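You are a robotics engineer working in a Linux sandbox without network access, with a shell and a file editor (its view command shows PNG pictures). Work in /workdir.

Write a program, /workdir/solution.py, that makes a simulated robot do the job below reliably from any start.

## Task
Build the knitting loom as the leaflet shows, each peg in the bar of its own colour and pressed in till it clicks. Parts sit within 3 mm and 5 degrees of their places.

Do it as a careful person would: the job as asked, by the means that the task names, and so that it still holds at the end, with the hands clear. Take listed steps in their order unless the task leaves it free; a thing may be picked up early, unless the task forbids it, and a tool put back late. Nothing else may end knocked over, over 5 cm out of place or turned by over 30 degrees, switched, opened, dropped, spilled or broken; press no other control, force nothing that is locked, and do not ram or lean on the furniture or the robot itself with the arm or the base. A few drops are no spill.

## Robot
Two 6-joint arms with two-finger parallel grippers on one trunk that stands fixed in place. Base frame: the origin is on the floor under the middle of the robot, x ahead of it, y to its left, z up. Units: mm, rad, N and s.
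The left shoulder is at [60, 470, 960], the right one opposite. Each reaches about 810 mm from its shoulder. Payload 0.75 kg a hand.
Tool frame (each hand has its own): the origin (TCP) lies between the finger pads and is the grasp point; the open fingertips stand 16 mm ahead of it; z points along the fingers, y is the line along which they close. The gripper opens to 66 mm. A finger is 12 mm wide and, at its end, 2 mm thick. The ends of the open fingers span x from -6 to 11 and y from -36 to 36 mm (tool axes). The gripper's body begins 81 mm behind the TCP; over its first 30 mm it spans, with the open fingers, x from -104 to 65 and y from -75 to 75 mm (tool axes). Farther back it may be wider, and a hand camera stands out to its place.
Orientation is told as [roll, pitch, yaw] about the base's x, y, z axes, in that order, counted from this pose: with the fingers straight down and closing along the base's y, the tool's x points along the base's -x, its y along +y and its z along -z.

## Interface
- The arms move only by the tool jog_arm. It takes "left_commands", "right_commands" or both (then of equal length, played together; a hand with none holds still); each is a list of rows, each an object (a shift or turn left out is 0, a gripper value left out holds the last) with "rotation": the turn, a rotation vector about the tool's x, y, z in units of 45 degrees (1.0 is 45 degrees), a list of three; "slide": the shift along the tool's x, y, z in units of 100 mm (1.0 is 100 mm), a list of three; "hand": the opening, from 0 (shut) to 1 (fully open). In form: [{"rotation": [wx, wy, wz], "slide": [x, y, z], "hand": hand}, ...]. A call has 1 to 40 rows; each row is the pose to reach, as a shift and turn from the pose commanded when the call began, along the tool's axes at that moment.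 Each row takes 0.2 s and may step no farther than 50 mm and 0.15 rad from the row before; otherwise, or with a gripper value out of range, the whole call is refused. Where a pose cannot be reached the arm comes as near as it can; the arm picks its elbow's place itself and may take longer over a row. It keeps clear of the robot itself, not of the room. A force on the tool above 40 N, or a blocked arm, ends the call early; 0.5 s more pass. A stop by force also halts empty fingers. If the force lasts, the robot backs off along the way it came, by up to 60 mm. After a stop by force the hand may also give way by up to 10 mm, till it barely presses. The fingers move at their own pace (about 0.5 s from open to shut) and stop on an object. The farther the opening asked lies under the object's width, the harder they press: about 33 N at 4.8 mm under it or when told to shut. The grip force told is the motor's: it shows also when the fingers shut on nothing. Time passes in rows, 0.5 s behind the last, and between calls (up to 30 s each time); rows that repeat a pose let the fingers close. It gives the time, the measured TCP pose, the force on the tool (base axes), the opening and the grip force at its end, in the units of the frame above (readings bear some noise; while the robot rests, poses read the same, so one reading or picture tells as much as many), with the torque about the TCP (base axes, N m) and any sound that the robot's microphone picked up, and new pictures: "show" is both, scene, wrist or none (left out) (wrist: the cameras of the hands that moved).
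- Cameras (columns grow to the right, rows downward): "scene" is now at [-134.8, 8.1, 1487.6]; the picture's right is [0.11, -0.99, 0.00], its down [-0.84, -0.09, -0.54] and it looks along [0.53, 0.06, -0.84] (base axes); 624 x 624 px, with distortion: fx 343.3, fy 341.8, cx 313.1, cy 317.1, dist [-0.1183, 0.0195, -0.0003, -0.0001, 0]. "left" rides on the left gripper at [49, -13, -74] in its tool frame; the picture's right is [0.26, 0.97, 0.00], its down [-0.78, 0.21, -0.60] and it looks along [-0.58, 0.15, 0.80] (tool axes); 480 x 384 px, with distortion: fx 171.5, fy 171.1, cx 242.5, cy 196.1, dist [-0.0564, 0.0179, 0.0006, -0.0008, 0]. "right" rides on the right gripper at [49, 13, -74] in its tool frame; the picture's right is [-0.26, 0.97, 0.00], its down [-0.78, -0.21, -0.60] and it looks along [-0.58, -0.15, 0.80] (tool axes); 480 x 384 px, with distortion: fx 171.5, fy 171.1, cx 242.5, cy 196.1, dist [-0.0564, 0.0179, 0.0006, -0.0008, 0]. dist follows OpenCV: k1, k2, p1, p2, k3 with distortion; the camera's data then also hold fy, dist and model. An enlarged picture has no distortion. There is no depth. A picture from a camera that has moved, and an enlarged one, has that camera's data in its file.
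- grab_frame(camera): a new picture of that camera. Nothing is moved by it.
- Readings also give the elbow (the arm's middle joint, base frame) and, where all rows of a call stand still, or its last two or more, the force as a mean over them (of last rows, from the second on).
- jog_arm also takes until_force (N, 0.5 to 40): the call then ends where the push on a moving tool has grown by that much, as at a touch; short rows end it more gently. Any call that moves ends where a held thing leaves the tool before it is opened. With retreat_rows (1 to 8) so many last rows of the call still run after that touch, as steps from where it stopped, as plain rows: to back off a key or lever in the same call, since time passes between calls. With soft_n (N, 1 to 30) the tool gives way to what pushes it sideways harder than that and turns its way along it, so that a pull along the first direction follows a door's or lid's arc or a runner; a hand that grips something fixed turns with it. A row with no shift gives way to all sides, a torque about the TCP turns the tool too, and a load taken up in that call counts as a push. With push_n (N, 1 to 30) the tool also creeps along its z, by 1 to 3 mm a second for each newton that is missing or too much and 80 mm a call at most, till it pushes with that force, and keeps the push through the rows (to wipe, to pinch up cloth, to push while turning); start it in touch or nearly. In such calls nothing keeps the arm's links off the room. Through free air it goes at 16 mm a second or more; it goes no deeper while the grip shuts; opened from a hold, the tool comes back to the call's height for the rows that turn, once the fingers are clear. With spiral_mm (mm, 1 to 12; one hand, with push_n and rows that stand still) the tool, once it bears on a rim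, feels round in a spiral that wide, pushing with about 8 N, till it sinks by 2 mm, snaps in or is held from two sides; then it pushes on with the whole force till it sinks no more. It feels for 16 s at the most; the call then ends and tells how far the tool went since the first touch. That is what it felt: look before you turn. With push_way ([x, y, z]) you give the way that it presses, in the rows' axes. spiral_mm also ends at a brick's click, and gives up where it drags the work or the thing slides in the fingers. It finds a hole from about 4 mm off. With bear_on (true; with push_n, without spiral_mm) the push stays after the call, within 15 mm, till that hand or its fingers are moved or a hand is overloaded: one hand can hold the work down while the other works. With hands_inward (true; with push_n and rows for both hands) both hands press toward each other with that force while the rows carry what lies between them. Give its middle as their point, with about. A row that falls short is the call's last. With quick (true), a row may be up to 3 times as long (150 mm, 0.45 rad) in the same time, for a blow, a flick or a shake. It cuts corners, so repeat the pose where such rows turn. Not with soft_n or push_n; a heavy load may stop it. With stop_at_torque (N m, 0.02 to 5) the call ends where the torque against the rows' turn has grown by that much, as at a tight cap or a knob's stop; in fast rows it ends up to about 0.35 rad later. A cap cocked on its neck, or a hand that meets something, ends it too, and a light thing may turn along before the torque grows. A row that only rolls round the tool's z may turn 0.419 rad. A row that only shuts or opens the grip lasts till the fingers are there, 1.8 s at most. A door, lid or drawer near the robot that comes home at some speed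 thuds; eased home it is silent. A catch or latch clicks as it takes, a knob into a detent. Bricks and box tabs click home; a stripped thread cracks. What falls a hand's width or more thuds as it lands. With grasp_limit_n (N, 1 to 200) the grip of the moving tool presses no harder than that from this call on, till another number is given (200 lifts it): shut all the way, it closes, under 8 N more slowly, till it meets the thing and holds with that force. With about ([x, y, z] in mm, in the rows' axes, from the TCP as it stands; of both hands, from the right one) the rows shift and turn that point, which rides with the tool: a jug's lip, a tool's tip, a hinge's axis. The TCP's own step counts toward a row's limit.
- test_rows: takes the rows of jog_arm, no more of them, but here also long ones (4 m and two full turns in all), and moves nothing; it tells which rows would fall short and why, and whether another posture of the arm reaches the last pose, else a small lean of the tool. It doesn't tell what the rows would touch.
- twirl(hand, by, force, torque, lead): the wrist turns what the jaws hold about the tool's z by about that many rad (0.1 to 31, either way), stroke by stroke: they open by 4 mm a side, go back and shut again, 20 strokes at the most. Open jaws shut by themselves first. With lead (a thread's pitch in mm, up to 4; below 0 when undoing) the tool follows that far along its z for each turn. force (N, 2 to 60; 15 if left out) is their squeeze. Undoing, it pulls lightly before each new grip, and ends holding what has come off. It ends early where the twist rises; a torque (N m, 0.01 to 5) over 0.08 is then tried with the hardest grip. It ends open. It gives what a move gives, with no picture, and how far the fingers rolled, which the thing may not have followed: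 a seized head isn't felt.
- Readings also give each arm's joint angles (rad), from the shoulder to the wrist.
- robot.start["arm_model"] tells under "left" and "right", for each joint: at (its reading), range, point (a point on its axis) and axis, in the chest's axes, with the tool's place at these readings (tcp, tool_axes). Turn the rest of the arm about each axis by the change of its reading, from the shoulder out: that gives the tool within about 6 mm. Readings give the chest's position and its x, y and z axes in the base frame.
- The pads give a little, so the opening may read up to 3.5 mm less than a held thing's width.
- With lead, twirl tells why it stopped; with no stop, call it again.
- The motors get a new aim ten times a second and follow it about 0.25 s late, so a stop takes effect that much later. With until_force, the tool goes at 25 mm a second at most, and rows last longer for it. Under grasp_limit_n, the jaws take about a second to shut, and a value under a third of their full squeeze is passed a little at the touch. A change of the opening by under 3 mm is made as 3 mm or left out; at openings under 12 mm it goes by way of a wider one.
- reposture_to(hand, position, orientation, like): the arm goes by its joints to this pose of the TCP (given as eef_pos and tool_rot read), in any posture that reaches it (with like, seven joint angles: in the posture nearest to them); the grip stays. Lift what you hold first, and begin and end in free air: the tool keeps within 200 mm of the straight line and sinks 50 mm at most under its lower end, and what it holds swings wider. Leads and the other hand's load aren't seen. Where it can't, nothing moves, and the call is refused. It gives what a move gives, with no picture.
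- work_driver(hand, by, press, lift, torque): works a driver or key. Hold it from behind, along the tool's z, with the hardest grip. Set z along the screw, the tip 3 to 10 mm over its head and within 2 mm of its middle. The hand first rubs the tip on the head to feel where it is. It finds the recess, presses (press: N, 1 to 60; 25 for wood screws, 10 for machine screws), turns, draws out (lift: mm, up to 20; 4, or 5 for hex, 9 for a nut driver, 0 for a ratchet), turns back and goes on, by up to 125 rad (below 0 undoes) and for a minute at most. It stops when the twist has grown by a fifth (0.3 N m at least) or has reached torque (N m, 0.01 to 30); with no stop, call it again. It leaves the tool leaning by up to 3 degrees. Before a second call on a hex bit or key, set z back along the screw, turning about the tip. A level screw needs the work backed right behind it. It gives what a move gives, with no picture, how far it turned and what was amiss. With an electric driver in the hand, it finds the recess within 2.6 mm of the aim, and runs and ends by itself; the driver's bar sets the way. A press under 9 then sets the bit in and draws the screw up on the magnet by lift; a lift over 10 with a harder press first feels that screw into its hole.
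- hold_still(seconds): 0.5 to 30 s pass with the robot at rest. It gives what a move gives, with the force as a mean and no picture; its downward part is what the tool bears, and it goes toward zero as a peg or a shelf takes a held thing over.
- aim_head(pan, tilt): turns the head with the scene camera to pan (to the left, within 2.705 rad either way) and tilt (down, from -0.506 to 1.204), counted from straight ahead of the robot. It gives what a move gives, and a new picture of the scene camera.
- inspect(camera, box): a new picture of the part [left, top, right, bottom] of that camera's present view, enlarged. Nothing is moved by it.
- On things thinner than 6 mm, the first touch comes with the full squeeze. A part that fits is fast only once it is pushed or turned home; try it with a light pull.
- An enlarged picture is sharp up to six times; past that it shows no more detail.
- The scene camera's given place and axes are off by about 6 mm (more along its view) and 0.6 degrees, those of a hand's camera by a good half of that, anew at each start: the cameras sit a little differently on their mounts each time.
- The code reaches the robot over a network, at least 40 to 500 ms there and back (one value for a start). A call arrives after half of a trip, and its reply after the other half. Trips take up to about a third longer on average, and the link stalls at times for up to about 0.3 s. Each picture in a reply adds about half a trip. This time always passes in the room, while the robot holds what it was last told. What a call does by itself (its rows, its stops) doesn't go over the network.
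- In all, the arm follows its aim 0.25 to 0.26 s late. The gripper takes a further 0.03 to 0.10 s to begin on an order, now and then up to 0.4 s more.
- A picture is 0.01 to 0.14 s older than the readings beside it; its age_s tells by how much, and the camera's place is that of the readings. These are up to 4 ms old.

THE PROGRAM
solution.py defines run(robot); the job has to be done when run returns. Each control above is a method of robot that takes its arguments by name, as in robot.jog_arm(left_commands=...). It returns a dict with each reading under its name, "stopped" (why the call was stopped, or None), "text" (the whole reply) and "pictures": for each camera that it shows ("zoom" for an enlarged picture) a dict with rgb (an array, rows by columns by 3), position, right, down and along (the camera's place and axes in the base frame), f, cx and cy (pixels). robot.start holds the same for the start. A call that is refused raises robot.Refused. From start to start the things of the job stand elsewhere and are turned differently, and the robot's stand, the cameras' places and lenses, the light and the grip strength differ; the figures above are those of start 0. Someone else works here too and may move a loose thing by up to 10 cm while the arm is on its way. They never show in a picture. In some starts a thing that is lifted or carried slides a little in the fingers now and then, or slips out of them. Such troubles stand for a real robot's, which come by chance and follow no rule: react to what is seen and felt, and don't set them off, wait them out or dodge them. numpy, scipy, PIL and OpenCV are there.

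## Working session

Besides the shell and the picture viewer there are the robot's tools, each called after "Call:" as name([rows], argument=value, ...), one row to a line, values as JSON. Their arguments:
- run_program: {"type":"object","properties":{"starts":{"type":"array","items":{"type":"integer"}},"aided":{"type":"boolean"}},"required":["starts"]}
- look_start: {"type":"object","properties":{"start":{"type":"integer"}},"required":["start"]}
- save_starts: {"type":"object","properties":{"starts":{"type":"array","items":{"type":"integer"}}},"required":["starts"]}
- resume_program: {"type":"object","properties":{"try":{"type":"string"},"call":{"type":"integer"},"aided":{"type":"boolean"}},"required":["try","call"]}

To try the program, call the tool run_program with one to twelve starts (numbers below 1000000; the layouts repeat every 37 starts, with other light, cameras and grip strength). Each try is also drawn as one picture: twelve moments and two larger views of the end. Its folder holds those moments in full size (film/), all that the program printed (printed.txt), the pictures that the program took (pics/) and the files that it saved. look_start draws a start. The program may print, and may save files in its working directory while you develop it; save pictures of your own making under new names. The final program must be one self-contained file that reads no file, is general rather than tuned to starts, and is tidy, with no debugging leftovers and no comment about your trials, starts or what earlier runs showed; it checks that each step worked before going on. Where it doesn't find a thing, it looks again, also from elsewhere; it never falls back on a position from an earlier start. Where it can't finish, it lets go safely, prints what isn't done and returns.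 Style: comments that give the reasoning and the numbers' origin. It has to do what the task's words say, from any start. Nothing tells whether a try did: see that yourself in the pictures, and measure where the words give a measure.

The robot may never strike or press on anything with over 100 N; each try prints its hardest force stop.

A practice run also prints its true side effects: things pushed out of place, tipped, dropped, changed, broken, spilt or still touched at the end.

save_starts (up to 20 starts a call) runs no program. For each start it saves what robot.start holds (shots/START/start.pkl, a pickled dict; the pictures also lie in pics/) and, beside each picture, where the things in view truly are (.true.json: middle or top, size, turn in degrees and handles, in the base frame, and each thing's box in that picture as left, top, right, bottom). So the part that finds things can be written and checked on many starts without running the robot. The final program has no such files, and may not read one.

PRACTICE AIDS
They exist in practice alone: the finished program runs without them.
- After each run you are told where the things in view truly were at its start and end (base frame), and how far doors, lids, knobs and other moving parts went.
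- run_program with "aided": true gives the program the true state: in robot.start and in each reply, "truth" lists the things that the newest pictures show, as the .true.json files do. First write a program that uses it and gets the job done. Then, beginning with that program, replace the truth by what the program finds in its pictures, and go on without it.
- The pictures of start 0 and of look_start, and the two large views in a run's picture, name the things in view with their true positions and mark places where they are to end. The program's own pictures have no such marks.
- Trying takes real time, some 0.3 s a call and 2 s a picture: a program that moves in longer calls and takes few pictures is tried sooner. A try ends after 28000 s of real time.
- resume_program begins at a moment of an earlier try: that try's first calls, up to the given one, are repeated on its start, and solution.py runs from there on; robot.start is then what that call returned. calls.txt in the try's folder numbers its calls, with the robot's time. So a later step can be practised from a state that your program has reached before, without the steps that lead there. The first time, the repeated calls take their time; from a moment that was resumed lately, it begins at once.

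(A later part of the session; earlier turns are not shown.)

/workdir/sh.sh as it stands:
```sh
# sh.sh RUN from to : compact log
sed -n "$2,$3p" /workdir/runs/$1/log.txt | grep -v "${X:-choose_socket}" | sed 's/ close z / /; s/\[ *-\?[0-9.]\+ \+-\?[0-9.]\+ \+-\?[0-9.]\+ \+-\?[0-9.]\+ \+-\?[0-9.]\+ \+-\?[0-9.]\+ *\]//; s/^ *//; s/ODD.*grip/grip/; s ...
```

```bash
cd /workdir; sh sh.sh 053_start423 1 200
```

```text
pick_bar c104 t0 yellow bar
choose_bar_grasp left [ 3. 0. 20.] z[ 0. 0. -1.] y[0. 1. 0.] 66.0 True strain 0.0 
KEYS {'head pan, tilt': '[0.099, 0.901]', 'truth': "[{'name': 'loom bar', 'centre': [354.0, 81.0, 749.0], 'size': [132.0, 20.0, 18
locate (4.6s)
v001 c109 l wide w OK yellowbb 109:0.79 
v002 c111 l close w OK yellowbb 109:0.78 
miss 0.59 h22.1 a0.2 F[ 0. -1. 3.] w66.0 lag[ 0.7 1.5 -0.1] 
v003 c113 l close w OK yellowbb 109:0.76 
miss 0.41 h0.0 a0.2 F[ 1. -1. 4.] w66.0 lag[ 0.7 1.5 -0.1] 
seek_held 91:0.67 [ 2.16 0.02 20.85] x[-57.3 -0.14 0.44] z[ -0.44 -0.04 -57.3 ] w16.8 q1 (0.5s)
choose_aside 0.5 304.0 196.0 -66.2 tool [ 0. -0.01 -1. ] (0.6s)
lay c116 t202 left
v004 c119 l wide w OK yellowbb 109:0.92 grip [ 2.2 0.1 20.9] [ -0. -0. -57.]
v005 c121 l wide w OK yellowbb 108:0.96 grip [ 2.1 -0.1 20.8] [ -0. -0. -57.]
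miss 1.13 h6.2 a0.3 F[ 0. -2. 4.] w16.8 lag[0.3 1.5 0.5] 
v006 c123 l wide w OK yellowbb 104:0.97 grip [ 2.1 -0. 20.9] [ -0. -0. -57.]
miss 1.74 h0.5 a0.3 F[-1. 0. 3.] w16.8 lag[0.3 1.5 0.5] 
survey c125 t217
v007 c129 h wide z OK tealbarb 242:0.91 pinkbarb 143:0.85 yellowbb 256:0.99 purplebb 225:0.99 racka 1760:0.82 
v008 c130 h OK tealbarb 234:0.98 pinkbarb 139:0.93 yellowbb 93:0.98 purplebb 0:0.50 racka 833:0.86 
check_bars [1, 2] 0.73 0.18 inf 218.85 
pick_bar c130 t224 yellow bar
choose_bar_grasp left [ 3. 0. 27.] z[ 0. 0. -1.] y[0. 1. 0.] 32.0 True strain 0.0 
v009 c133 l wide w OK yellowbb 149:0.89 
v010 c135 l close w OK yellowbb 151:0.89 
miss 0.86 h23.2 a0.1 F[ 1. -2. 3.] w33.0 lag[1. 1.8 0.1] 
v011 c137 l close w OK yellowbb 156:0.93 
miss 0.81 h-0.6 a0.3 F[-0. -2. 4.] w33.0 lag[1. 1.8 0.1] 
seek_held 133:0.93 [ 3.34 -0.05 26.3 ] x[-57.3 -0.2 -0.47] z[ 0.46 0.07 -57.3 ] w16.8 q1 
choose_aside 3.3 467.6 96.8 -16.1 tool [-0.22 -0.72 -0.66] (0.7s)
choose_aside 1.0 338.5 195.8 -41.8 tool [ 0.5 0.57 -0.66] (0.6s)
tip_over c140 t242 left
miss 2.38 h6.5 a0.4 F[ 2. -1. 2.] w16.8 lag[1.5 0.9 1.5] 
survey c148 t259
v012 c151 h wide z OK tealbarb 242:0.90 pinkbarb 143:0.87 yellowbb 0:0.50 purplebb 224:0.99 racka 1760:0.82 
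seek yellow bar q0 True 465.1 112.6 -11.8 246:0.12 (0.8s)
v013 c151 h OK tealbarb 242:0.90 pinkbarb 143:0.87 yellowbb 245:0.87 purplebb 224:0.99 racka 1760:0.82 
v014 c152 h OK tealbarb 235:0.98 pinkbarb 141:0.90 yellowbb 228:0.90 purplebb 0:0.50 racka 835:0.85 
check_bars [1, 2] 0.91 0.11 201.21 218.91 
pick_bar c152 t264 yellow bar
choose_bar_grasp left [ 2.51 0. 20.96] z[ 0.15 0. -0.99] y[0. 1. 0.] 32.0 True strain 0.1 
v015 c155 l wide w NO yellowbb 126:0.01 
v016 c155 l FIRST w NO yellowbb 126:0.01 
PRINT Looking again: cannot make out the yellow bar.
survey c155 t273
v017 c159 h wide z OK tealbarb 242:0.92 pinkbarb 143:0.79 yellowbb 245:0.00 purplebb 222:0.99 racka 1760:0.80 ODD yellowbb 245:0.0
seek yellow bar q0 True 500.7 183.7 -17.4 245:0.24 (0.5s)
v018 c159 h OK tealbarb 242:0.92 pinkbarb 143:0.79 yellowbb 247:0.85 purplebb 222:0.99 racka 1758:0.81 
v019 c160 h OK tealbarb 231:0.98 pinkbarb 139:0.92 yellowbb 129:0.82 purplebb 0:0.50 racka 833:0.85 
check_bars [1, 2] 1.09 0.12 230.04 219.04 
pick_bar c160 t281 yellow bar
choose_bar_grasp left [ 2.51 0. 20.96] z[ 0.15 0. -0.99] y[0. 1. 0.] 32.0 True strain 0.0 
locate (2.0s)
v020 c165 l wide w OK yellowbb 126:0.98 
v021 c167 l close w OK yellowbb 126:0.98 
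miss 0.62 h21.1 a0.2 F[ 1. -1. 3.] w32.4 lag[ 1.8 -0.2 2.6] 
v022 c169 l close w OK yellowbb 126:0.98 
miss 0.56 h0.5 a0.3 F[1. 0. 4.] w32.4 lag[ 1.8 -0.2 2.6] 
seek_held 105:0.98 [ 5.31 -0.05 20.66] x[-56.69 -0.08 8.33] z[ -8.33 0.01 -56.69] w18.9 q0 
lay c172 t303 left
v023 c175 l wide w OK tealbarb 145:0.85 yellowbb 103:0.98 grip [ 5.4 0. 20.5] [ -8. 0. -57.]
v024 c177 l OK tealbarb 98:0.98 yellowbb 68:0.97 grip [ 5.3 0.1 20.3] [ -8. 0. -57.]
miss 0.80 h20.6 a0.2 F[ 0. -1. 3.] w18.9 lag[2.4 0.5 2.4] 
v025 c179 l OK tealbarb 100:0.98 yellowbb 68:0.97 grip [ 5.3 0.1 20.4] [ -8. 0. -57.]
miss 0.46 h13.6 a0.2 F[ 0. -1. 3.] w18.9 lag[2.4 0.5 2.4] 
notch_offset 0.40 
notch_offset 0.48 
v026 c181 l OK tealbarb 104:0.94 yellowbb 80:0.97 grip [ 5.3 0.1 20.4] [ -8. 0. -57.]
miss 0.39 h4.2 a0.4 F[-0. -0. 3.] w18.9 lag[2.4 0.5 2.4] 
notch_offset 0.37 
v027 c183 l OK tealbarb 105:0.92 yellowbb 87:0.98 grip [ 5.3 0.1 20.4] [ -8. 0. -57.]
miss 0.41 h0.2 a0.3 F[-0. -0. 2.] w18.9 lag[2.4 0.5 2.4] 
notch_offset 0.40 
survey c185 t323
v028 c189 h wide z OK tealbarb 202:0.94 pinkbarb 123:0.93 yellowbb 182:0.90 purplebb 226:0.99 racka 1761:0.82 
v029 c190 h OK tealbarb 199:0.95 pinkbarb 121:0.91 yellowbb 183:0.79 purplebb 0:0.50 racka 833:0.85 
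check_bars [1, 2, 3] 1.17 0.36 0.40 218.91 
pick_bar c190 t330 purple bar
choose_bar_grasp left [-11.58 0.26 21.55] z[ 0.47 0.29 -0.84] y[-0.52 0.85 0. ] 66.0 False strain 1.7 (0.4s)
v030 c193 l wide w OK purplebb 223:0.69 
v031 c195 l close w OK purplebb 197:0.83 
miss 0.44 h22.8 a0.2 F[ 2. -1. 4.] w66.0 lag[2.5 1. 4.6] 
v032 c197 l close w OK purplebb 189:0.79 
miss 2.06 h-1.0 a0.2 F[-0. -0. 3.] w66.0 lag[2.5 1. 4.6] 
seek_held 126:0.97 [-3.44 -0.19 24.43] x[-47.7 -1.62 31.7 ] z[-31.69 -0.67 -47.73] w19.5 q0 
choose_aside 1.9 496.0 160.0 -84.8 tool [ 0.06 -0.55 -0.83] (0.6s)
lay c200 t350 left
v033 c203 l wide w OK purplebb 131:0.85 grip [-3.4 -0.2 24.5] [-32. -1. -48.]
v034 c205 l wide w OK purplebb 113:0.70 grip [-3.4 -0.2 24.6] [-32. -1. -48.]
miss 0.55 h5.9 a0.2 F[ 2. -1. 3.] w19.5 lag[2.4 1.1 1.8] 
v035 c207 l wide w OK purplebb 111:0.74 grip [-3.5 -0.1 24.7] [-32. -1. -48.]
miss 0.32 h1.1 a0.2 F[ 2. -1. 2.] w19.5 lag[2.4 1.1 1.8] 
survey c209 t366
v036 c213 h wide z OK tealbarb 205:0.93 pinkbarb 123:0.93 yellowbb 180:0.90 purplebb 225:0.99 racka 1759:0.80 
v037 c214 h OK tealbarb 198:0.95 pinkbarb 123:0.86 yellowbb 183:0.76 purplebb 176:0.97 racka 833:0.84 
check_bars [1, 2, 3] 1.68 0.34 0.39 119.88 
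pick_bar c214 t372 purple bar
choose_bar_grasp left [ 2.51 0. 20.96] z[ 0.15 0. -0.99] y[0. 1. 0.] 32.0 True strain 0.0 
v038 c217 l wide w OK purplebb 126:0.99 
v039 c219 l close w OK purplebb 126:0.98 
miss 0.28 h22.8 a0.4 F[ 1. -2. 3.] w32.4 lag[3.2 1. 2.7] 
v040 c221 l close w OK purplebb 126:0.98 
miss 0.42 h0.2 a0.5 F[ 2. -1. 3.] w32.4 lag[3.2 1. 2.7] 
seek_held 103:0.97 [ 5.36 0.01 20.16] x[-56.58 0.35 9.06] z[ -9.06 0.03 -56.58] w18.9 q0 
lay c224 t391 left
v041 c227 l wide w OK tealbarb 195:0.87 purplebb 103:0.96 grip [ 5.3 -0. 20.2] [ -9. 0. -57.]
v042 c229 l OK tealbarb 190:0.94 purplebb 104:0.97 grip [ 5.3 0. 20.1] [ -9. 0. -57.]
miss 0.37 h21.7 a0.3 F[ 1. -2. 3.] w18.9 lag[3.1 0.7 3.7] 
v043 c231 l OK tealbarb 170:0.97 purplebb 104:0.97 grip [ 5.3 0.1 20.1] [ -9. 0. -57.]
miss 0.48 h13.2 a0.5 F[ 0. -1. 2.] w18.9 lag[3.1 0.7 3.7] 
notch_offset 0.26 
notch_offset 0.35 
v044 c233 l OK tealbarb 164:0.96 purplebb 104:0.97 grip [ 5.3 0.1 20.1] [ -9. 0. -57.]
miss 0.48 h5.2 a0.6 F[ 1. -1. 3.] w18.9 lag[3.1 0.7 3.7] 
notch_offset 0.35 
v045 c235 l OK tealbarb 156:0.99 purplebb 104:0.95 grip [ 5.3 0. 20.1] [ -9. 0. -57.]
miss 0.76 h0.5 a0.9 F[-4. 4. 6.] w18.9 lag[3.1 0.7 3.7] 
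notch_offset 0.03 
survey c237 t410
v046 c241 h wide z OK tealbarb 169:0.94 pinkbarb 104:0.89 yellowbb 183:0.95 purplebb 192:0.89 racka 1761:0.85 
v047 c242 h OK tealbarb 158:0.96 pinkbarb 104:0.82 yellowbb 181:0.81 purplebb 157:0.96 racka 833:0.85 
check_bars [1, 2, 3, 4] 1.31 0.51 0.17 0.22 
Traceback (most recent call last):
File "solution.py", line 2125, in run
SPY[0].n=RESUME[0]; b=Upk(io.BytesIO(zlib.decompress(base64.b64decode(RESUME[1])))).load(); b.work(RESUME[2:]==(1,)) or b.give_up(
~~~~~~^^^^^^^^^^^^^^^^^^
File "solution.py", line 1988, in work
check, self.bench.doubt, in_a_row = self.step(), 0.0, 0
~~~~~~~~~^^
File "solution.py", line 2133, in step2
if not self.bars_left(): raise SystemError('frame done')
^^^^^^^^^^^^^^^^^^^^^^^^^^^^^^^
SystemError: frame done

PRINT SystemError: frame done
END calls 242 clock 417.8 real 303
```

```bash
cd /workdir; cat src/f_plan.py src/g_build.py
```

```text
# ---------------------------------------------------------------- planning
# The leaflet, seen from above: teal and pink lie 90 mm apart, and with teal on the left
# (+y), yellow crosses them at the near end and purple at the far one.

HALF = SPAN / 2
PLACES = {TEAL: shift(0, HALF, 0), PINK: shift(0, -HALF, 0),
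          YELLOW: pose(turn(UP * np.pi / 2), (-HALF, 0, 0)),
          PURPLE: pose(turn(UP * np.pi / 2), (HALF, 0, 0))}
# Its panels 4 to 6, as (the peg's colour, the bar on top there, x, y).
PEG_PANELS = (
    [(colour, bar, x, y) for colour, y in ((PINK, -HALF), (TEAL, HALF))
     for bar, x in ((YELLOW, -HALF), (PURPLE, HALF))],
    [(colour, colour, x, y) for colour, y in ((PINK, -HALF), (TEAL, HALF)) for x in HOLES[1:3]],
    [(colour, colour, x, y) for colour, x in ((PURPLE, HALF), (YELLOW, -HALF)) for y in HOLES[1:3]])
NOTCHES = np.array([(-HALF, 0, BAR_HEIGHT / 2), (HALF, 0, BAR_HEIGHT / 2)])
BAR_OPENING = 32.0                          # 6 mm beside a bar
PEG_OPENING, PEG_RELEASE = 21.0, 17.5       # 4 and 2 mm beside a peg's head
FINGERS_AT_BAR = FingerShape(BAR_OPENING).surface()
FINGERS_AT_PEG = FingerShape(PEG_OPENING).surface()
FINGERS_AT_HOLE = np.vstack([FingerShape(opening).surface() for opening in (8.6, PEG_RELEASE)])
FINGERS_SHUT = FingerShape(BAR_WIDTH).surface()
# What a bar takes up of the table: alone, and with the open fingers at its middle.
OUTLINE = np.array(list(product(np.linspace(-66, 66, 9), (-10, 10), [9])))
FOOTPRINT = np.r_[OUTLINE, list(product((-8, 8), (-22, 22), [9]))]
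LOOM_FOOTPRINT = np.vstack([apply(place, FOOTPRINT) for place in PLACES.values()])


def crowding(room):
    """Cost of passing this close to something; the hand arrives within about 1.5 mm."""
    return (max(4.0 - room, 0) / 1.2) ** 2


def effort(bench, hand, tool, part, fingers=FINGERS_AT_PEG):
    """Cost of a pose of the tool at a part. The fingertips may come close to the table."""
    return hand.strain(tool) + crowding(bench.room(apply(tool, fingers) + 3 * UP, [part]))


def beyond(poses, hand, radius, scale):
    """Cost of lying farther than radius from the hand's shoulder."""
    reach = np.linalg.norm(poses[:, :2, 3] - hand.arm.shoulder[:2], axis=1)
    return (np.maximum(reach - radius, 0) / scale) ** 2


def spots(bench, footprint, yaws):
    """Poses on a grid at which the footprint lies well on the bare table and clear of the
    rack, with its points for each."""
    poses = np.array([flat(x, y, yaw) for x in range(280, 640, 12) for y in range(-80, 320, 12)
                      for yaw in yaws])
    points = np.einsum("nij,kj->nki", poses[:, :3, :3], footprint) + poses[:, None, :3, 3]
    fine = (bench.room_on_table(points).min(1) > 18) & (bench.rack.distance(points).min(1) > 22)
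    fine &= poses[:, 1, 3] < bench.left
    if not fine.any():
        raise Trouble("no free place on the table")
    return poses[fine], points[fine]


def choose_site(bench):
    """Where to build: near the shoulder of the arm that reaches the rack, and square to it,
    as the fingers then pass between the pegs. Bars that lie there must be moved first."""
    poses, points = spots(bench, LOOM_FOOTPRINT, np.arange(-4, 5) * 0.15)
    hand = min(bench.hands, key=lambda hand: max(
        np.linalg.norm(peg.middle - hand.arm.shoulder) for peg in bench.pegs))
    askew = heading(poses[:, :3, 0].T) - heading((poses[:, :3, 3] - hand.arm.shoulder).T)
    cost = beyond(poses, hand, 540, 45) + beyond(poses, bench.hands[0], 500, 30)
    cost += (wrap(askew, np.pi / 2) / 0.4) ** 2
    cost += (np.maximum(40 - bench.room_on_table(points).min(1), 0) / 25) ** 2
    for i, colour in enumerate(PLACES):
        if i:
            cost += bench.bars[colour].distance(points[:, :i * len(FOOTPRINT)]).min(1) < 12
    return poses[cost.argmin()]


def bar_landing(bench, hand, bar, grasp, place):
    """A bar is the same from both ends: (cost, the half turn or none) for laying it down."""
    def cost(flip):
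        turned = wrap(heading((place @ flip)[:3, 0]) - heading(bar.T[:3, 0]))
        room = bench.room(apply(place @ flip @ grasp, FINGERS_AT_BAR), [bar])
        return hand.strain(place @ flip @ grasp) + (turned / 1.2) ** 2 + crowding(room + 1)
    return min(((cost(flip), flip) for flip in (np.eye(4), HALF_TURN)), key=lambda option: option[0])


def choose_aside(bench, hand, site, lean=np.eye(4), fingers=FINGERS_AT_BAR):
    """A free place for the held bar: close by, off the other bars' places and easy to reach
    again. Gives its cost, and the bar's pose when it is set down there leaning so."""
    bar, grasp = hand.held, lean @ inverse(hand.grip)
    poses, points = spots(bench, FOOTPRINT, heading(bar.T[:3, 0]) + np.arange(-7, 7) * np.pi / 7)
    places = [site @ place for colour, place in PLACES.items() if colour != bar.colour]
    others = [other for other in bench.bars.values() if other is not bar]
    others += [Part(bar.shape, place) for place in places]
    room = np.min([other.distance(points).min(1) for other in others], 0)
    needed = np.vstack([apply(place, FOOTPRINT) for place in places]) - poses[:, None, :3, 3]
    in_the_way = bar.shape.distance(np.einsum("nji,nkj->nki", poses[:, :3, :3], needed)).min(1) < 14
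    cost = (np.maximum(22 - room, 0) / 4) ** 2 + 100 * (in_the_way | (room < 6))
    cost += np.linalg.norm(poses[:, :3, 3] - bar.middle, axis=1) / 100
    cost += abs(wrap(heading(poses[:, :3, 0].T) - heading(bar.T[:3, 0])))
    cost += np.min([beyond(poses, one, 530, 25) for one in bench.hands], 0)
    best = np.inf, None
    for i in cost.argsort():
        tool = poses[i] @ grasp
        if cost[i] < best[0] and cost[i] + hand.strain(tool) < best[0]:
            best = min(best, (cost[i] + effort(bench, hand, tool, bar, fingers), i))
    if best[1] is None:
        raise Trouble(f"no free place for the {bar.name}")
    return best[0], poses[best[1]] @ lean


def choose_tipping(bench, hand, site):
    """(cost, pose) from which a bar that has rolled over falls onto its next face. It balances
    on its edge at 0.8 rad; at 0.85 the gripper's body still clears the table by 20 mm."""
    fingers, options = FingerShape(BAR_WIDTH + 4).surface(), []
    body = fingers[fingers[:, 2] < -60] * (1.1, 1.1, 1)
    padded = np.vstack([fingers] + [body + z * UP for z in (8, -15, -40)])
    for way in (-1, 1):
        to_edge = shift(0, way * 9.5, 0)
        cost, T = choose_aside(bench, hand, site, to_edge @ pose(turn([way * 0.85, 0, 0])) @ to_edge, padded)
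        # The wrong way round takes two tippings more, but the leaflet may leave no room for the other.
        options.append((cost + 8 * (hand.held.shape.quarters + way == 2), T))
    return min(options, key=lambda option: option[0])


def bar_grasp(yaw, pitch, roll, along, fingers):
    """The tool in a bar's frame, the fingers astride it and their tips 4 mm above the table."""
    R = turn(UP * yaw) @ turn([roll, 0, 0]) @ tool_turn(0, pitch)
    T = pose(R, (along, 0, 0) - R @ (PAD + (6 * pitch, 0, 0)))
    return shift((4 - apply(T, fingers)[:, 2].min()) * UP) @ T


def choose_bar_grasp(bench, bar, place):
    """(hand, grasp, opening, is it square). From straight above where the arm reaches, else
    leaning along the bar. A bar that is too far for that is pinched askew, which swings it
    towards the arm; such a grip serves only to fetch it nearer. One that has rolled over is
    taken by its upper half, so that the lower finger clears the table when it is tipped."""
    best, rolled = (np.inf, None), bar.shape.quarters > 0
    for skew, opening in product((0, -0.3, 0.3, -0.55, 0.55, -0.8, 0.8),
                                 (BAR_OPENING, 27, FULL_OPENING, 46)):
        fingers = FingerShape(opening).surface()
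        for roll, pitch, along, hand, way in product(
                (0, -0.1, 0.1), (0, 0.15, 0.3, 0.45, 0.58, 0.7, 0.85), (0, -12, 12, -27, 27),
                bench.hands if opening > 26 + 35 * abs(skew) else [], (0, np.pi)):
            square = not (skew or roll or abs(along) > 12 or pitch > (0 if rolled else 0.5))
            cost = (pitch / 0.3) ** 2 + (skew / 0.45) ** 2 + (roll / 0.1) ** 2 + (along / 20) ** 2
            cost += 5 * (not square) + 4 * (pitch > 0.7) + bench.whim()
            if not square or place is None:
                cost += 10 * (hand.side == "right")     # on its side the rack fills the table
            if cost < best[0]:
                grasp = shift(7 * rolled * square * UP) @ bar_grasp(way + skew, pitch, roll, along, fingers)
                cost += hand.strain(bar.T @ grasp)
            if cost < best[0]:
                swung = shift(along, 0, 0) @ pose(turn(UP * skew)) @ shift(-along, 0, 0)
                shut = np.r_[apply(swung, OUTLINE), apply(grasp, FINGERS_SHUT)]
                cost += crowding(min(bench.room(apply(bar.T @ grasp, fingers)),
                                     bench.room(apply(bar.T, shut), [bar])) + 1)
                if square and place is not None:
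                    cost += bar_landing(bench, hand, bar, grasp, place)[0]
            if cost < best[0]:
                best = cost, (hand, grasp, opening, square)
    if best[1] is None:
        raise Trouble(f"the {bar.name} is out of reach")
    return best[1]


def peg_grasp(at, yaw, tilt):
    """The tool at a peg that stands with its tip at this point. The pads take the shaft
    just under the head, and the tilt lets the camera see the pin."""
    R = tool_turn(yaw, tilt)
    return pose(R, at + 35.5 * UP - R @ (4.0, 0.0, 6.0))


def choose_yaw(bench, hand, tool_at, at, peg, fingers):
    """(cost, yaw) for the pose tool_at(yaw) at a peg's place: room for the fingers, a free
    view of the place, and as nearly in the arm's own plane as that allows."""
    best, ahead = (np.inf, None), heading(at - hand.arm.shoulder)
    near = [other for other in bench.pegs if other is not peg and np.linalg.norm(other.T[:3, 3] - at) < 80]
    for off in sorted(np.arange(-15, 16) * 0.09, key=abs):
        T = tool_at(ahead + off)
        cost = (off / 0.45) ** 2 + hand.strain(T) + bench.whim()
        if cost < best[0]:
            eye, points = (T @ hand.camera)[:3, 3], at + np.outer((15, 20, 25), UP)
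            cost += 0.3 * sum(hidden_by(other, eye, points).sum() for other in near)
            cost += crowding(bench.room(apply(T, fingers), [peg]))
            best = min(best, (cost, ahead + off))
    return best


def choose_peg(bench, pegs, hole, busy):
    """(hand, peg, (yaw, tilt)) for filling a hole. The tilt taken at the rack stays at the
    hole, and the hand that is at work is preferred."""
    best = np.inf, None, None, None
    for hand, tilt in product(bench.hands, (0.55, 0.45, 0.65, 0.35, 0.72)):
        there = ((tilt - 0.52) / 0.15) ** 2 + 1.5 * (hand is not busy) + bench.whim()
        if there < best[0]:
            there += choose_yaw(bench, hand, lambda yaw: peg_grasp(hole, yaw, tilt), hole, None,
                                FINGERS_AT_HOLE)[0]
        for peg in pegs:
            if there < best[0]:
                at = peg.T[:3, 3]
                cost, yaw = choose_yaw(bench, hand, lambda yaw: peg_grasp(at, yaw, tilt), at, peg,
                                       FINGERS_AT_PEG)
                if there + cost < best[0]:
                    best = there + cost, hand, peg, (yaw, tilt)
    if best[1] is None:
        raise Trouble("no peg of the right colour within reach")
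    return best[1:]


def by_ends(grip):
    return abs(grip[1, 2]) > 0.9


def tilt_of(grip):
    """The tool's tilt at which a peg that is held so stands upright."""
    return np.inf if by_ends(grip) else np.arctan2(-grip[0, 2], -grip[2, 2])


def over_hole(grip, hole, yaw):
    """The tool when a peg that is held so stands with its tip at this point."""
    R = tool_turn(yaw, tilt_of(grip))
    R = turn(np.cross(R @ grip[:3, 2], UP)) @ R
    return pose(R, hole - R @ grip[:3, 3])


def choose_approach(bench, hand, grip, hole, peg):
    """(cost, yaw). Outside these tilts the camera does not see both the pin and the hole."""
    if not 0.1 < tilt_of(grip) < 1.1:
        return np.inf, None
    return choose_yaw(bench, hand, lambda yaw: over_hole(grip, hole, yaw), hole, peg, FINGERS_AT_HOLE)


# ---------------------------------------------------------------- planning for a fallen peg

def pinch(yaw, pitch, along, aside):
    """The tool in a lying peg's frame, its fingertips 1 mm above the table."""
    tips = FINGERS_AT_PEG[FINGERS_AT_PEG[:, 2] > 0]
    return inverse(LYING) @ shift(0, aside, -3) @ bar_grasp(yaw, pitch, 0, along, tips)


# Leaning 0.62 rad over the head, the gripper's body clears the table by 20 mm, and again by
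# 35 mm when it has stood the peg up. Any other pinch serves only to lay the peg down handier.
STANDING_UP = 0.0, -0.62, 12, 0


def choose_socket(bench, hand, grip, hole, peg):
    """(cost, slot). Held at an awkward angle, a peg may go more easily into a free slot of
    the rack, to be taken anew, than into its hole; for the hole itself the slot is None."""
    return min(((choose_approach(bench, hand, grip, at, peg)[0], slot) for at, slot in [(hole, None)]
                + [((bench.rack.T @ slot)[:3, 3], slot) for slot in bench.free(bench.rack)]),
               key=lambda option: option[0])


def standing_up_costs(bench, hole, peg):
    return {hand: choose_socket(bench, hand, inverse(pinch(*STANDING_UP)), hole, peg)[0]
            for hand in bench.hands}


def choose_pinch(bench, peg, hole):
    """(hand, grasp, opening) for a lying or leaning peg. Pinched askew, it turns square to
    the pads. One that has rolled against something is taken by its ends, near the pads' edge."""
    then, best = standing_up_costs(bench, hole, peg), (60.0, None, None, None)
    ways = [(skew, PEG_OPENING + 18 * abs(skew), [(12, 0), (2, 0)]) for skew in (0, -0.35, 0.35, -0.7, 0.7)]
    for skew, opening, places in ways + [(np.pi / 2, PEG_LENGTH + 10, [(0, 3), (0, -3)])]:
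        fingers = FingerShape(opening).surface()
        for hand, way, pitch, place in product(
                bench.hands, (0.0, np.pi), (-1.0, -0.62, -0.3, 0, 0.3, 0.6), places):
            direct = (way, max(pitch, -0.62), *place) == STANDING_UP and then[hand] < 12
            cost = (skew / 0.4) ** 2 + (then[hand] if direct else 12 + (2 * pitch) ** 4) + bench.whim()
            if cost < best[0]:
                grasp = pinch(way + skew, pitch, *place)
                cost += effort(bench, hand, peg.T @ grasp, peg, fingers)
            if cost < best[0]:
                best = cost, hand, grasp, opening
    if best[1] is None:
        raise Trouble(f"the {peg.name} is out of reach")
    return best[1:]


def choose_peg_aside(bench, hand, hole):
    """Where to let go of the held peg, with the fingers 3 mm clear of the table, so that a
    hand can stand it up from there."""
    peg, grasp = hand.held, pinch(*STANDING_UP)
    lift = shift(max(3 - apply(LYING @ inverse(hand.grip), FINGERS_AT_PEG)[:, 2].min(), 0) * UP)
    poses, points = spots(bench, FOOTPRINT * 0.4, np.arange(16) * np.pi / 8)
< truncated lines 282-508 >
...------------------------------------------------ looking round

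    def survey(self):
        """With the arms out of the way, the head camera finds where everything is, and so
        how far the job has come."""
        bench, head = self.bench, self.head
        for hand in self.hands:
            self.get_clear(hand)
        pinned = self.placed()
        for hole, peg in pinned.items():
            peg.T = shift(self.seat(hole))      # or the errors of fit after fit would add up
        if not pinned:
            for bar in bench.bars.values():
                bar.host = None         # till a peg pins them, each may have moved by itself
        for pan in (0.1, -0.1, 0.3):
            head.aim(pan)
            view = head.look([(x, y, TABLE) for x in (230, 720) for y in (-170, 330)])
            if (bench.table is not None or bench.discover(view)) and bench.review(head, view):
                break
        else:
            raise Trouble("cannot find all the parts")
        if bench.table is None:
            bench.map_table(view)
        if self.site is None or bench.rack.distance(apply(self.site, LOOM_FOOTPRINT)).min() < 8:
            self.site = choose_site(bench)
        if self.joined:
            bench.match(head, head.look(around(self.frame()[:3, 3], 70, 0, 50)), [], CLOSE_LOOK)
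        if not pinned:
            self.check_bars()
        self.check_pegs()

    def check_bars(self):
        """The notches of a cross bar find pink up to 2.2 mm off its place. Less is asked at
        its first tries and after a trouble; two cross bars in their notches prove it right."""
        crossed = [colour for colour in (YELLOW, PURPLE) if self.off_place(colour) < 2.2]
        allowed = 1.3 if self.bench.doubt else 2.2 if crossed else min(0.9 + 0.3 * self.pink_tries, 2.2)
        self.joined = [TEAL] if crossed or self.off_place(TEAL) < 8 else []
        if self.joined and (self.off_place(PINK) < allowed or len(crossed) == 2):
            self.joined += [PINK] + crossed
        for colour in self.joined[1:]:
            self.bench.bars[colour].host = self.bench.bars[TEAL]

    def check_pegs(self):
        """A peg that has not clicked stands 4 mm higher than one that is home."""
        for hole, peg in self.placed().items():
            proud = peg.T[2, 3] - self.seat(hole)[2]
            if shows(peg) and proud < 2.2:
                self.clicked.add(hole)
            elif shows(peg) and proud > 3.2:
                self.clicked.discard(hole)

    # ------------------------------------------------------------ the bars

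    def frame(self):
        """The loom's pose: teal sets it, whichever way round that bar lies."""
        teal = self.bench.bars[TEAL].T
        return (teal if teal[:3, 0] @ self.site[:3, 0] > 0 else teal @ HALF_TURN) @ inverse(PLACES[TEAL])

    def place_of(self, colour):
        """The cross bars go where the notches really are."""
        place = (self.site if colour == TEAL else self.frame()) @ PLACES[colour]
        if colour in (TEAL, PINK):
            return place
        ends = [min(apply(self.bench.bars[under].T, NOTCHES),
                    key=lambda notch: np.linalg.norm(notch - place[:3, 3])) for under in (PINK, TEAL)]
        return flat(*np.mean(ends, 0)[:2], heading(ends[1] - ends[0]))

    def off_place(self, colour):
        """Lengthwise counts half: that only skews the square, within the notches' play."""
        if self.bench.bars[colour].perched or self.bench.bars[colour].shape.quarters:
            return np.inf
        here = apply(inverse(self.place_of(colour)) @ self.bench.bars[colour].T, NOTCHES)
        return min(np.linalg.norm((ends - NOTCHES) * (0.5, 1, 1), axis=1).max()
                   for ends in (here, here[::-1]))

    def pick_bar(self, bar, place):
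        """Gives the hand, and whether its grip is square enough for laying the bar exactly."""
        hand, grasp, opening, square = choose_bar_grasp(self.bench, bar, place)
        self.take(hand, bar, lambda: bar.T @ grasp, opening)
        hand.rise(35)
        # The pads centre the bar and turn it square to themselves, or part of the way.
        across = hand.grip[:3, 1] * np.sign(hand.grip[1, 1])
        askew = unit(np.cross(across, (0, 1, 0))) * np.arccos(min(across[1], 1))
        centred = shift(across * (across @ (PAD - hand.grip[:3, 3]))) @ hand.grip
        grips, thought = [about_pads(turn(askew * share)) @ centred for share in (1, 0.7, 0.4, 0)], bar.shape
        # The opening reads 19 mm across a bar's width, and 17 if it lay on its side.
        self.bench.seek_held(hand, hand.look(), grips, BAR_SHAPES[bar.colour][int(hand.opening < 17.9)::2])
        return hand, square and bar.shape is thought

    def add_bar(self, colour):
        """One move towards having this bar in its place."""
        bars, hand, square = self.bench.bars, self.holder(), True
        bar, footprint = bars[colour], apply(self.place_of(colour), FOOTPRINT)
        in_the_way = [other for other in bars.values() if other is not bar
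                      and other.colour not in self.joined and other.distance(footprint).min() < 12]
        if not hand:
            # A bar that has fallen onto others has to go first.
            first = ([bar] + in_the_way + [other for other in bars.values() if other.perched])[-1]
            hand, square = self.pick_bar(first, self.place_of(colour) if first is bar else None)
        site = self.frame() if self.joined else self.site
        if hand.held.shape.quarters:
            cost, leaning = choose_tipping(self.bench, hand, site) if square else (np.inf, None)
            if cost < 20:
                return self.tip_over(hand, leaning)
        if hand.held is bar and square and not in_the_way and not bar.shape.quarters:
            self.pink_tries += colour == PINK
            aim = shift(0, -GAP_ERROR * (colour == PINK), 0)
            place, guides = lambda: self.place_of(colour) @ aim, self.joined[:2]
        else:
            aside = choose_aside(self.bench, hand, site)[1]
            place, guides = lambda: aside, []
        flip = bar_landing(self.bench, hand, hand.held, inverse(hand.grip), place())[1]
        self.lay(hand, lambda: place() @ flip, [bars[guide] for guide in guides])

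    # ------------------------------------------------------------ the pegs

    def seat(self, hole):
        """Where the tip of a peg is when it is home in this hole."""
        tips = (self.bench.bars[hole[1]].T @ SOCKETS)[:, :3, 3]
        return tips[np.linalg.norm(tips - apply(self.frame(), (*hole[2:], 0)), axis=1).argmin()]

    def placed(self):
        """The pegs that stand in a hole of their colour, by their holes."""
        return {hole: peg for peg in self.bench.pegs if peg.host in self.bench.bars.values()
                for panel in PEG_PANELS for hole in panel
                if hole[0] == peg.colour and np.linalg.norm(peg.T[:3, 3] - self.seat(hole)) < 15}

    def grip_peg(self, pegs, hole):
        """Takes hold of the handiest of these standing pegs; gives the hand."""
        hand, peg, (yaw, tilt) = choose_peg(self.bench, pegs, self.seat(hole), self.busy)
        self.take(hand, peg, lambda: peg_grasp(peg.T[:3, 3], yaw, tilt), PEG_OPENING)
        return hand

    def examine(self, peg):
        """From the head alone, a fallen peg's ends and its slope are easily mistaken."""
        hand, goal = min(((hand, peg_grasp(peg.middle, heading(peg.middle - hand.arm.shoulder), tilt))
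                          for tilt in (0.2, 0.4, 0.6) for hand in self.hands),
                         key=lambda option: option[0].strain(option[1]) + self.bench.whim())
        hand.located = False
        self.move_over(hand, goal, [], FULL_OPENING)
        if not self.bench.fit_peg(hand.look(around(peg.middle, 35, -20, 30)), peg,
                                  self.bench.lookalikes(peg, peg.T), FIRST_LOOK[0], [hand.fingers()]):
            raise Trouble(f"cannot make out how the {peg.name} lies")

    def pick_peg(self, hole):
        """A fallen peg waits till the rack is emptier, unless it lies on or in the loom."""
        pegs = [peg for peg in self.bench.pegs
                if peg.colour == hole[0] and peg not in self.placed().values()]
        standing = ([peg for peg in pegs if peg.host in self.bench.bars.values()]
                    or [peg for peg in pegs if peg.host])
        fallen = next((peg for peg in pegs if not peg.host and (
            not standing or np.linalg.norm(peg.middle - self.frame()[:3, 3]) < 75)), None)
        if fallen:
            self.examine(fallen)
        if fallen and fallen.T[2, 2] < 0.97:
            hand, grasp, opening = choose_pinch(self.bench, fallen, self.seat(hole))
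            self.take(hand, fallen, lambda: fallen.T @ grasp, opening)
        else:
            hand = self.grip_peg([fallen] if fallen else standing, hole)
        hand.rise(50)
        self.bench.observe(hand, [], around(apply(hand.pose @ hand.grip, PegShape.centre), 20, -25, 25))
        return hand

    def insert(self, hand, root, seat):
        """Brings the held peg's pin into the hole of the loom or the rack at seat(). Gives the
        command with which it would be home, and what was heard."""
        peg = hand.held
        yaw = choose_approach(self.bench, hand, hand.grip, seat(), peg)[1]
        if yaw is None:
            raise Trouble("the hole is out of reach")
        goal = lambda: over_hole(hand.grip, seat(), yaw)
        close = lambda: around(seat(), 28, 5, 50)
        look = lambda: self.bench.observe(hand, [root], close())
        self.move_over(hand, shift(PIN * UP) @ goal(), [root])
        self.settle(hand, goal, PIN + 18, 4.0, look)
        for _ in range(5):
            above = self.settle(hand, goal, PIN + 5, 0.7, look)
            home = shift(-above * UP) @ hand.command
            heard = hand.lower(above - 5)
            self.bench.match(hand, hand.look(close()), [root], CLOSE_LOOK)
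            if self.miss(hand, goal())[1] < PIN - 2:
                return home, heard
            hand.rise(15)
        raise Trouble(f"the {peg.name} does not find its hole")

    def press_peg(self, hand, hole, home, heard=""):
        """The pin resists over its last 4 mm and clicks at 12 to 15 N."""
        peg = hand.held
        for force in (16, 23, 30):
            if "snap" not in heard:
                heard += hand.press(home, force, self.seat(hole))
        if "snap" in heard:
            self.clicked.add(hole)
        hand.send([home] * 3, speed=10.0, may_stop=True)
        self.let_go(hand, PEG_RELEASE, shift(self.seat(hole)), self.bench.bars[hole[1]])
        if hole not in self.clicked:
            raise Trouble(f"the {peg.name} did not click")

    def add_peg(self, holes):
        """One move towards filling these holes; True if a peg went in. The far holes come
        first, so that no peg stands between the camera and a hole."""
        bench, hand = self.bench, self.holder()
        holes = [hole for hole in holes if not hand or hole[0] == hand.held.colour] or holes
        hole = max(holes, key=lambda hole: np.linalg.norm(self.seat(hole) - self.hands[1].arm.shoulder))
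        if not hand and hole in self.placed():
            hand = self.grip_peg([self.placed()[hole]], hole)
            self.press_peg(hand, hole, shift(-4 * UP) @ hand.command)
            return True
        hand, cost, slot = hand or self.pick_peg(hole), 0.0, None
        if not 0.25 < tilt_of(hand.grip) < 0.8:
            cost, slot = choose_socket(bench, hand, hand.grip, self.seat(hole), hand.held)
        if cost > 16:
            aside = choose_peg_aside(bench, hand, self.seat(hole))
            self.lay(hand, lambda: aside)
        elif slot is not None:
            home = self.insert(hand, bench.rack, lambda: (bench.rack.T @ slot)[:3, 3])[0]
            hand.send([shift(UP) @ home], speed=3.0)
            self.let_go(hand, PEG_RELEASE, bench.rack.T @ slot, bench.rack)
        else:
            self.press_peg(hand, hole, *self.insert(hand, bench.bars[TEAL], lambda: self.seat(hole)))
        return hole in self.clicked

    # ------------------------------------------------------------ step by step

    def bars_left(self):
        return [colour for colour in PLACES if colour not in self.joined]

    def holes_left(self, panels=PEG_PANELS):
        return [hole for panel in panels for hole in panel if hole not in self.clicked]

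    def step(self):
        """Does the next thing that the leaflet asks for. True if the head is to check it:
        a peg is heard to click, but a bar is not, and the finished loom gets a last look."""
        if self.bars_left():
            self.add_bar(self.bars_left()[0])
            return True
        holes = next(filter(None, (self.holes_left([panel]) for panel in PEG_PANELS)))
        return not self.add_peg(holes) or not self.holes_left()

    def work(self, check=True):
        """Sixteen steps build the loom; the rest are for clearing the site and for troubles.
        Eight troubles in a row mean that trying again is of no use."""
        in_a_row = 0
        for _ in range(50):
            try:
                for hand in self.hands:
                    if not hand.calibrated:
                        self.calibrate(hand)
                if check:
                    self.survey()
                    if not self.bars_left() and not self.holes_left():
                        return True
                check, self.bench.doubt, in_a_row = self.step(), 0.0, 0
            except self.troubles as trouble:
                print(f"Looking again: {trouble}.")
                check, self.bench.doubt, in_a_row = True, 2.0, in_a_row + 1
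                for hand in self.hands:
                    hand.located, hand.lag = False, USUAL_LAG
                if in_a_row == 8:
                    break
        return False

    def give_up(self):
        """Puts what is still held back where it was taken, clears the hands and tells what is left."""
        for hand in self.hands:
            try:
                self.get_clear(hand)
                if hand.held:
                    goal, hand.error, hand.lag = hand.taken_at
                    hand.travel(shift(120 * UP) @ goal)
                    hand.come_down_to(shift(22 * UP) @ goal)
                    hand.lower(21)
                    self.let_go(hand, hand.opening + 10, goal @ hand.grip)
                    self.get_clear(hand)
            except self.troubles as trouble:
                print(f"The {hand.side} hand is not clear: {trouble}.")
        print("Not done:", ", ".join([f"the {NAMES[colour]} bar" for colour in self.bars_left()]
                                     + [f"a {NAMES[hole[0]]} peg" for hole in self.holes_left()])
              or "the last check")


def run(robot):
    builder = Builder(robot)
    if builder.work():
        print("The loom is built: four bars joined and twelve pegs clicked in.")
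    else:
        builder.give_up()
```

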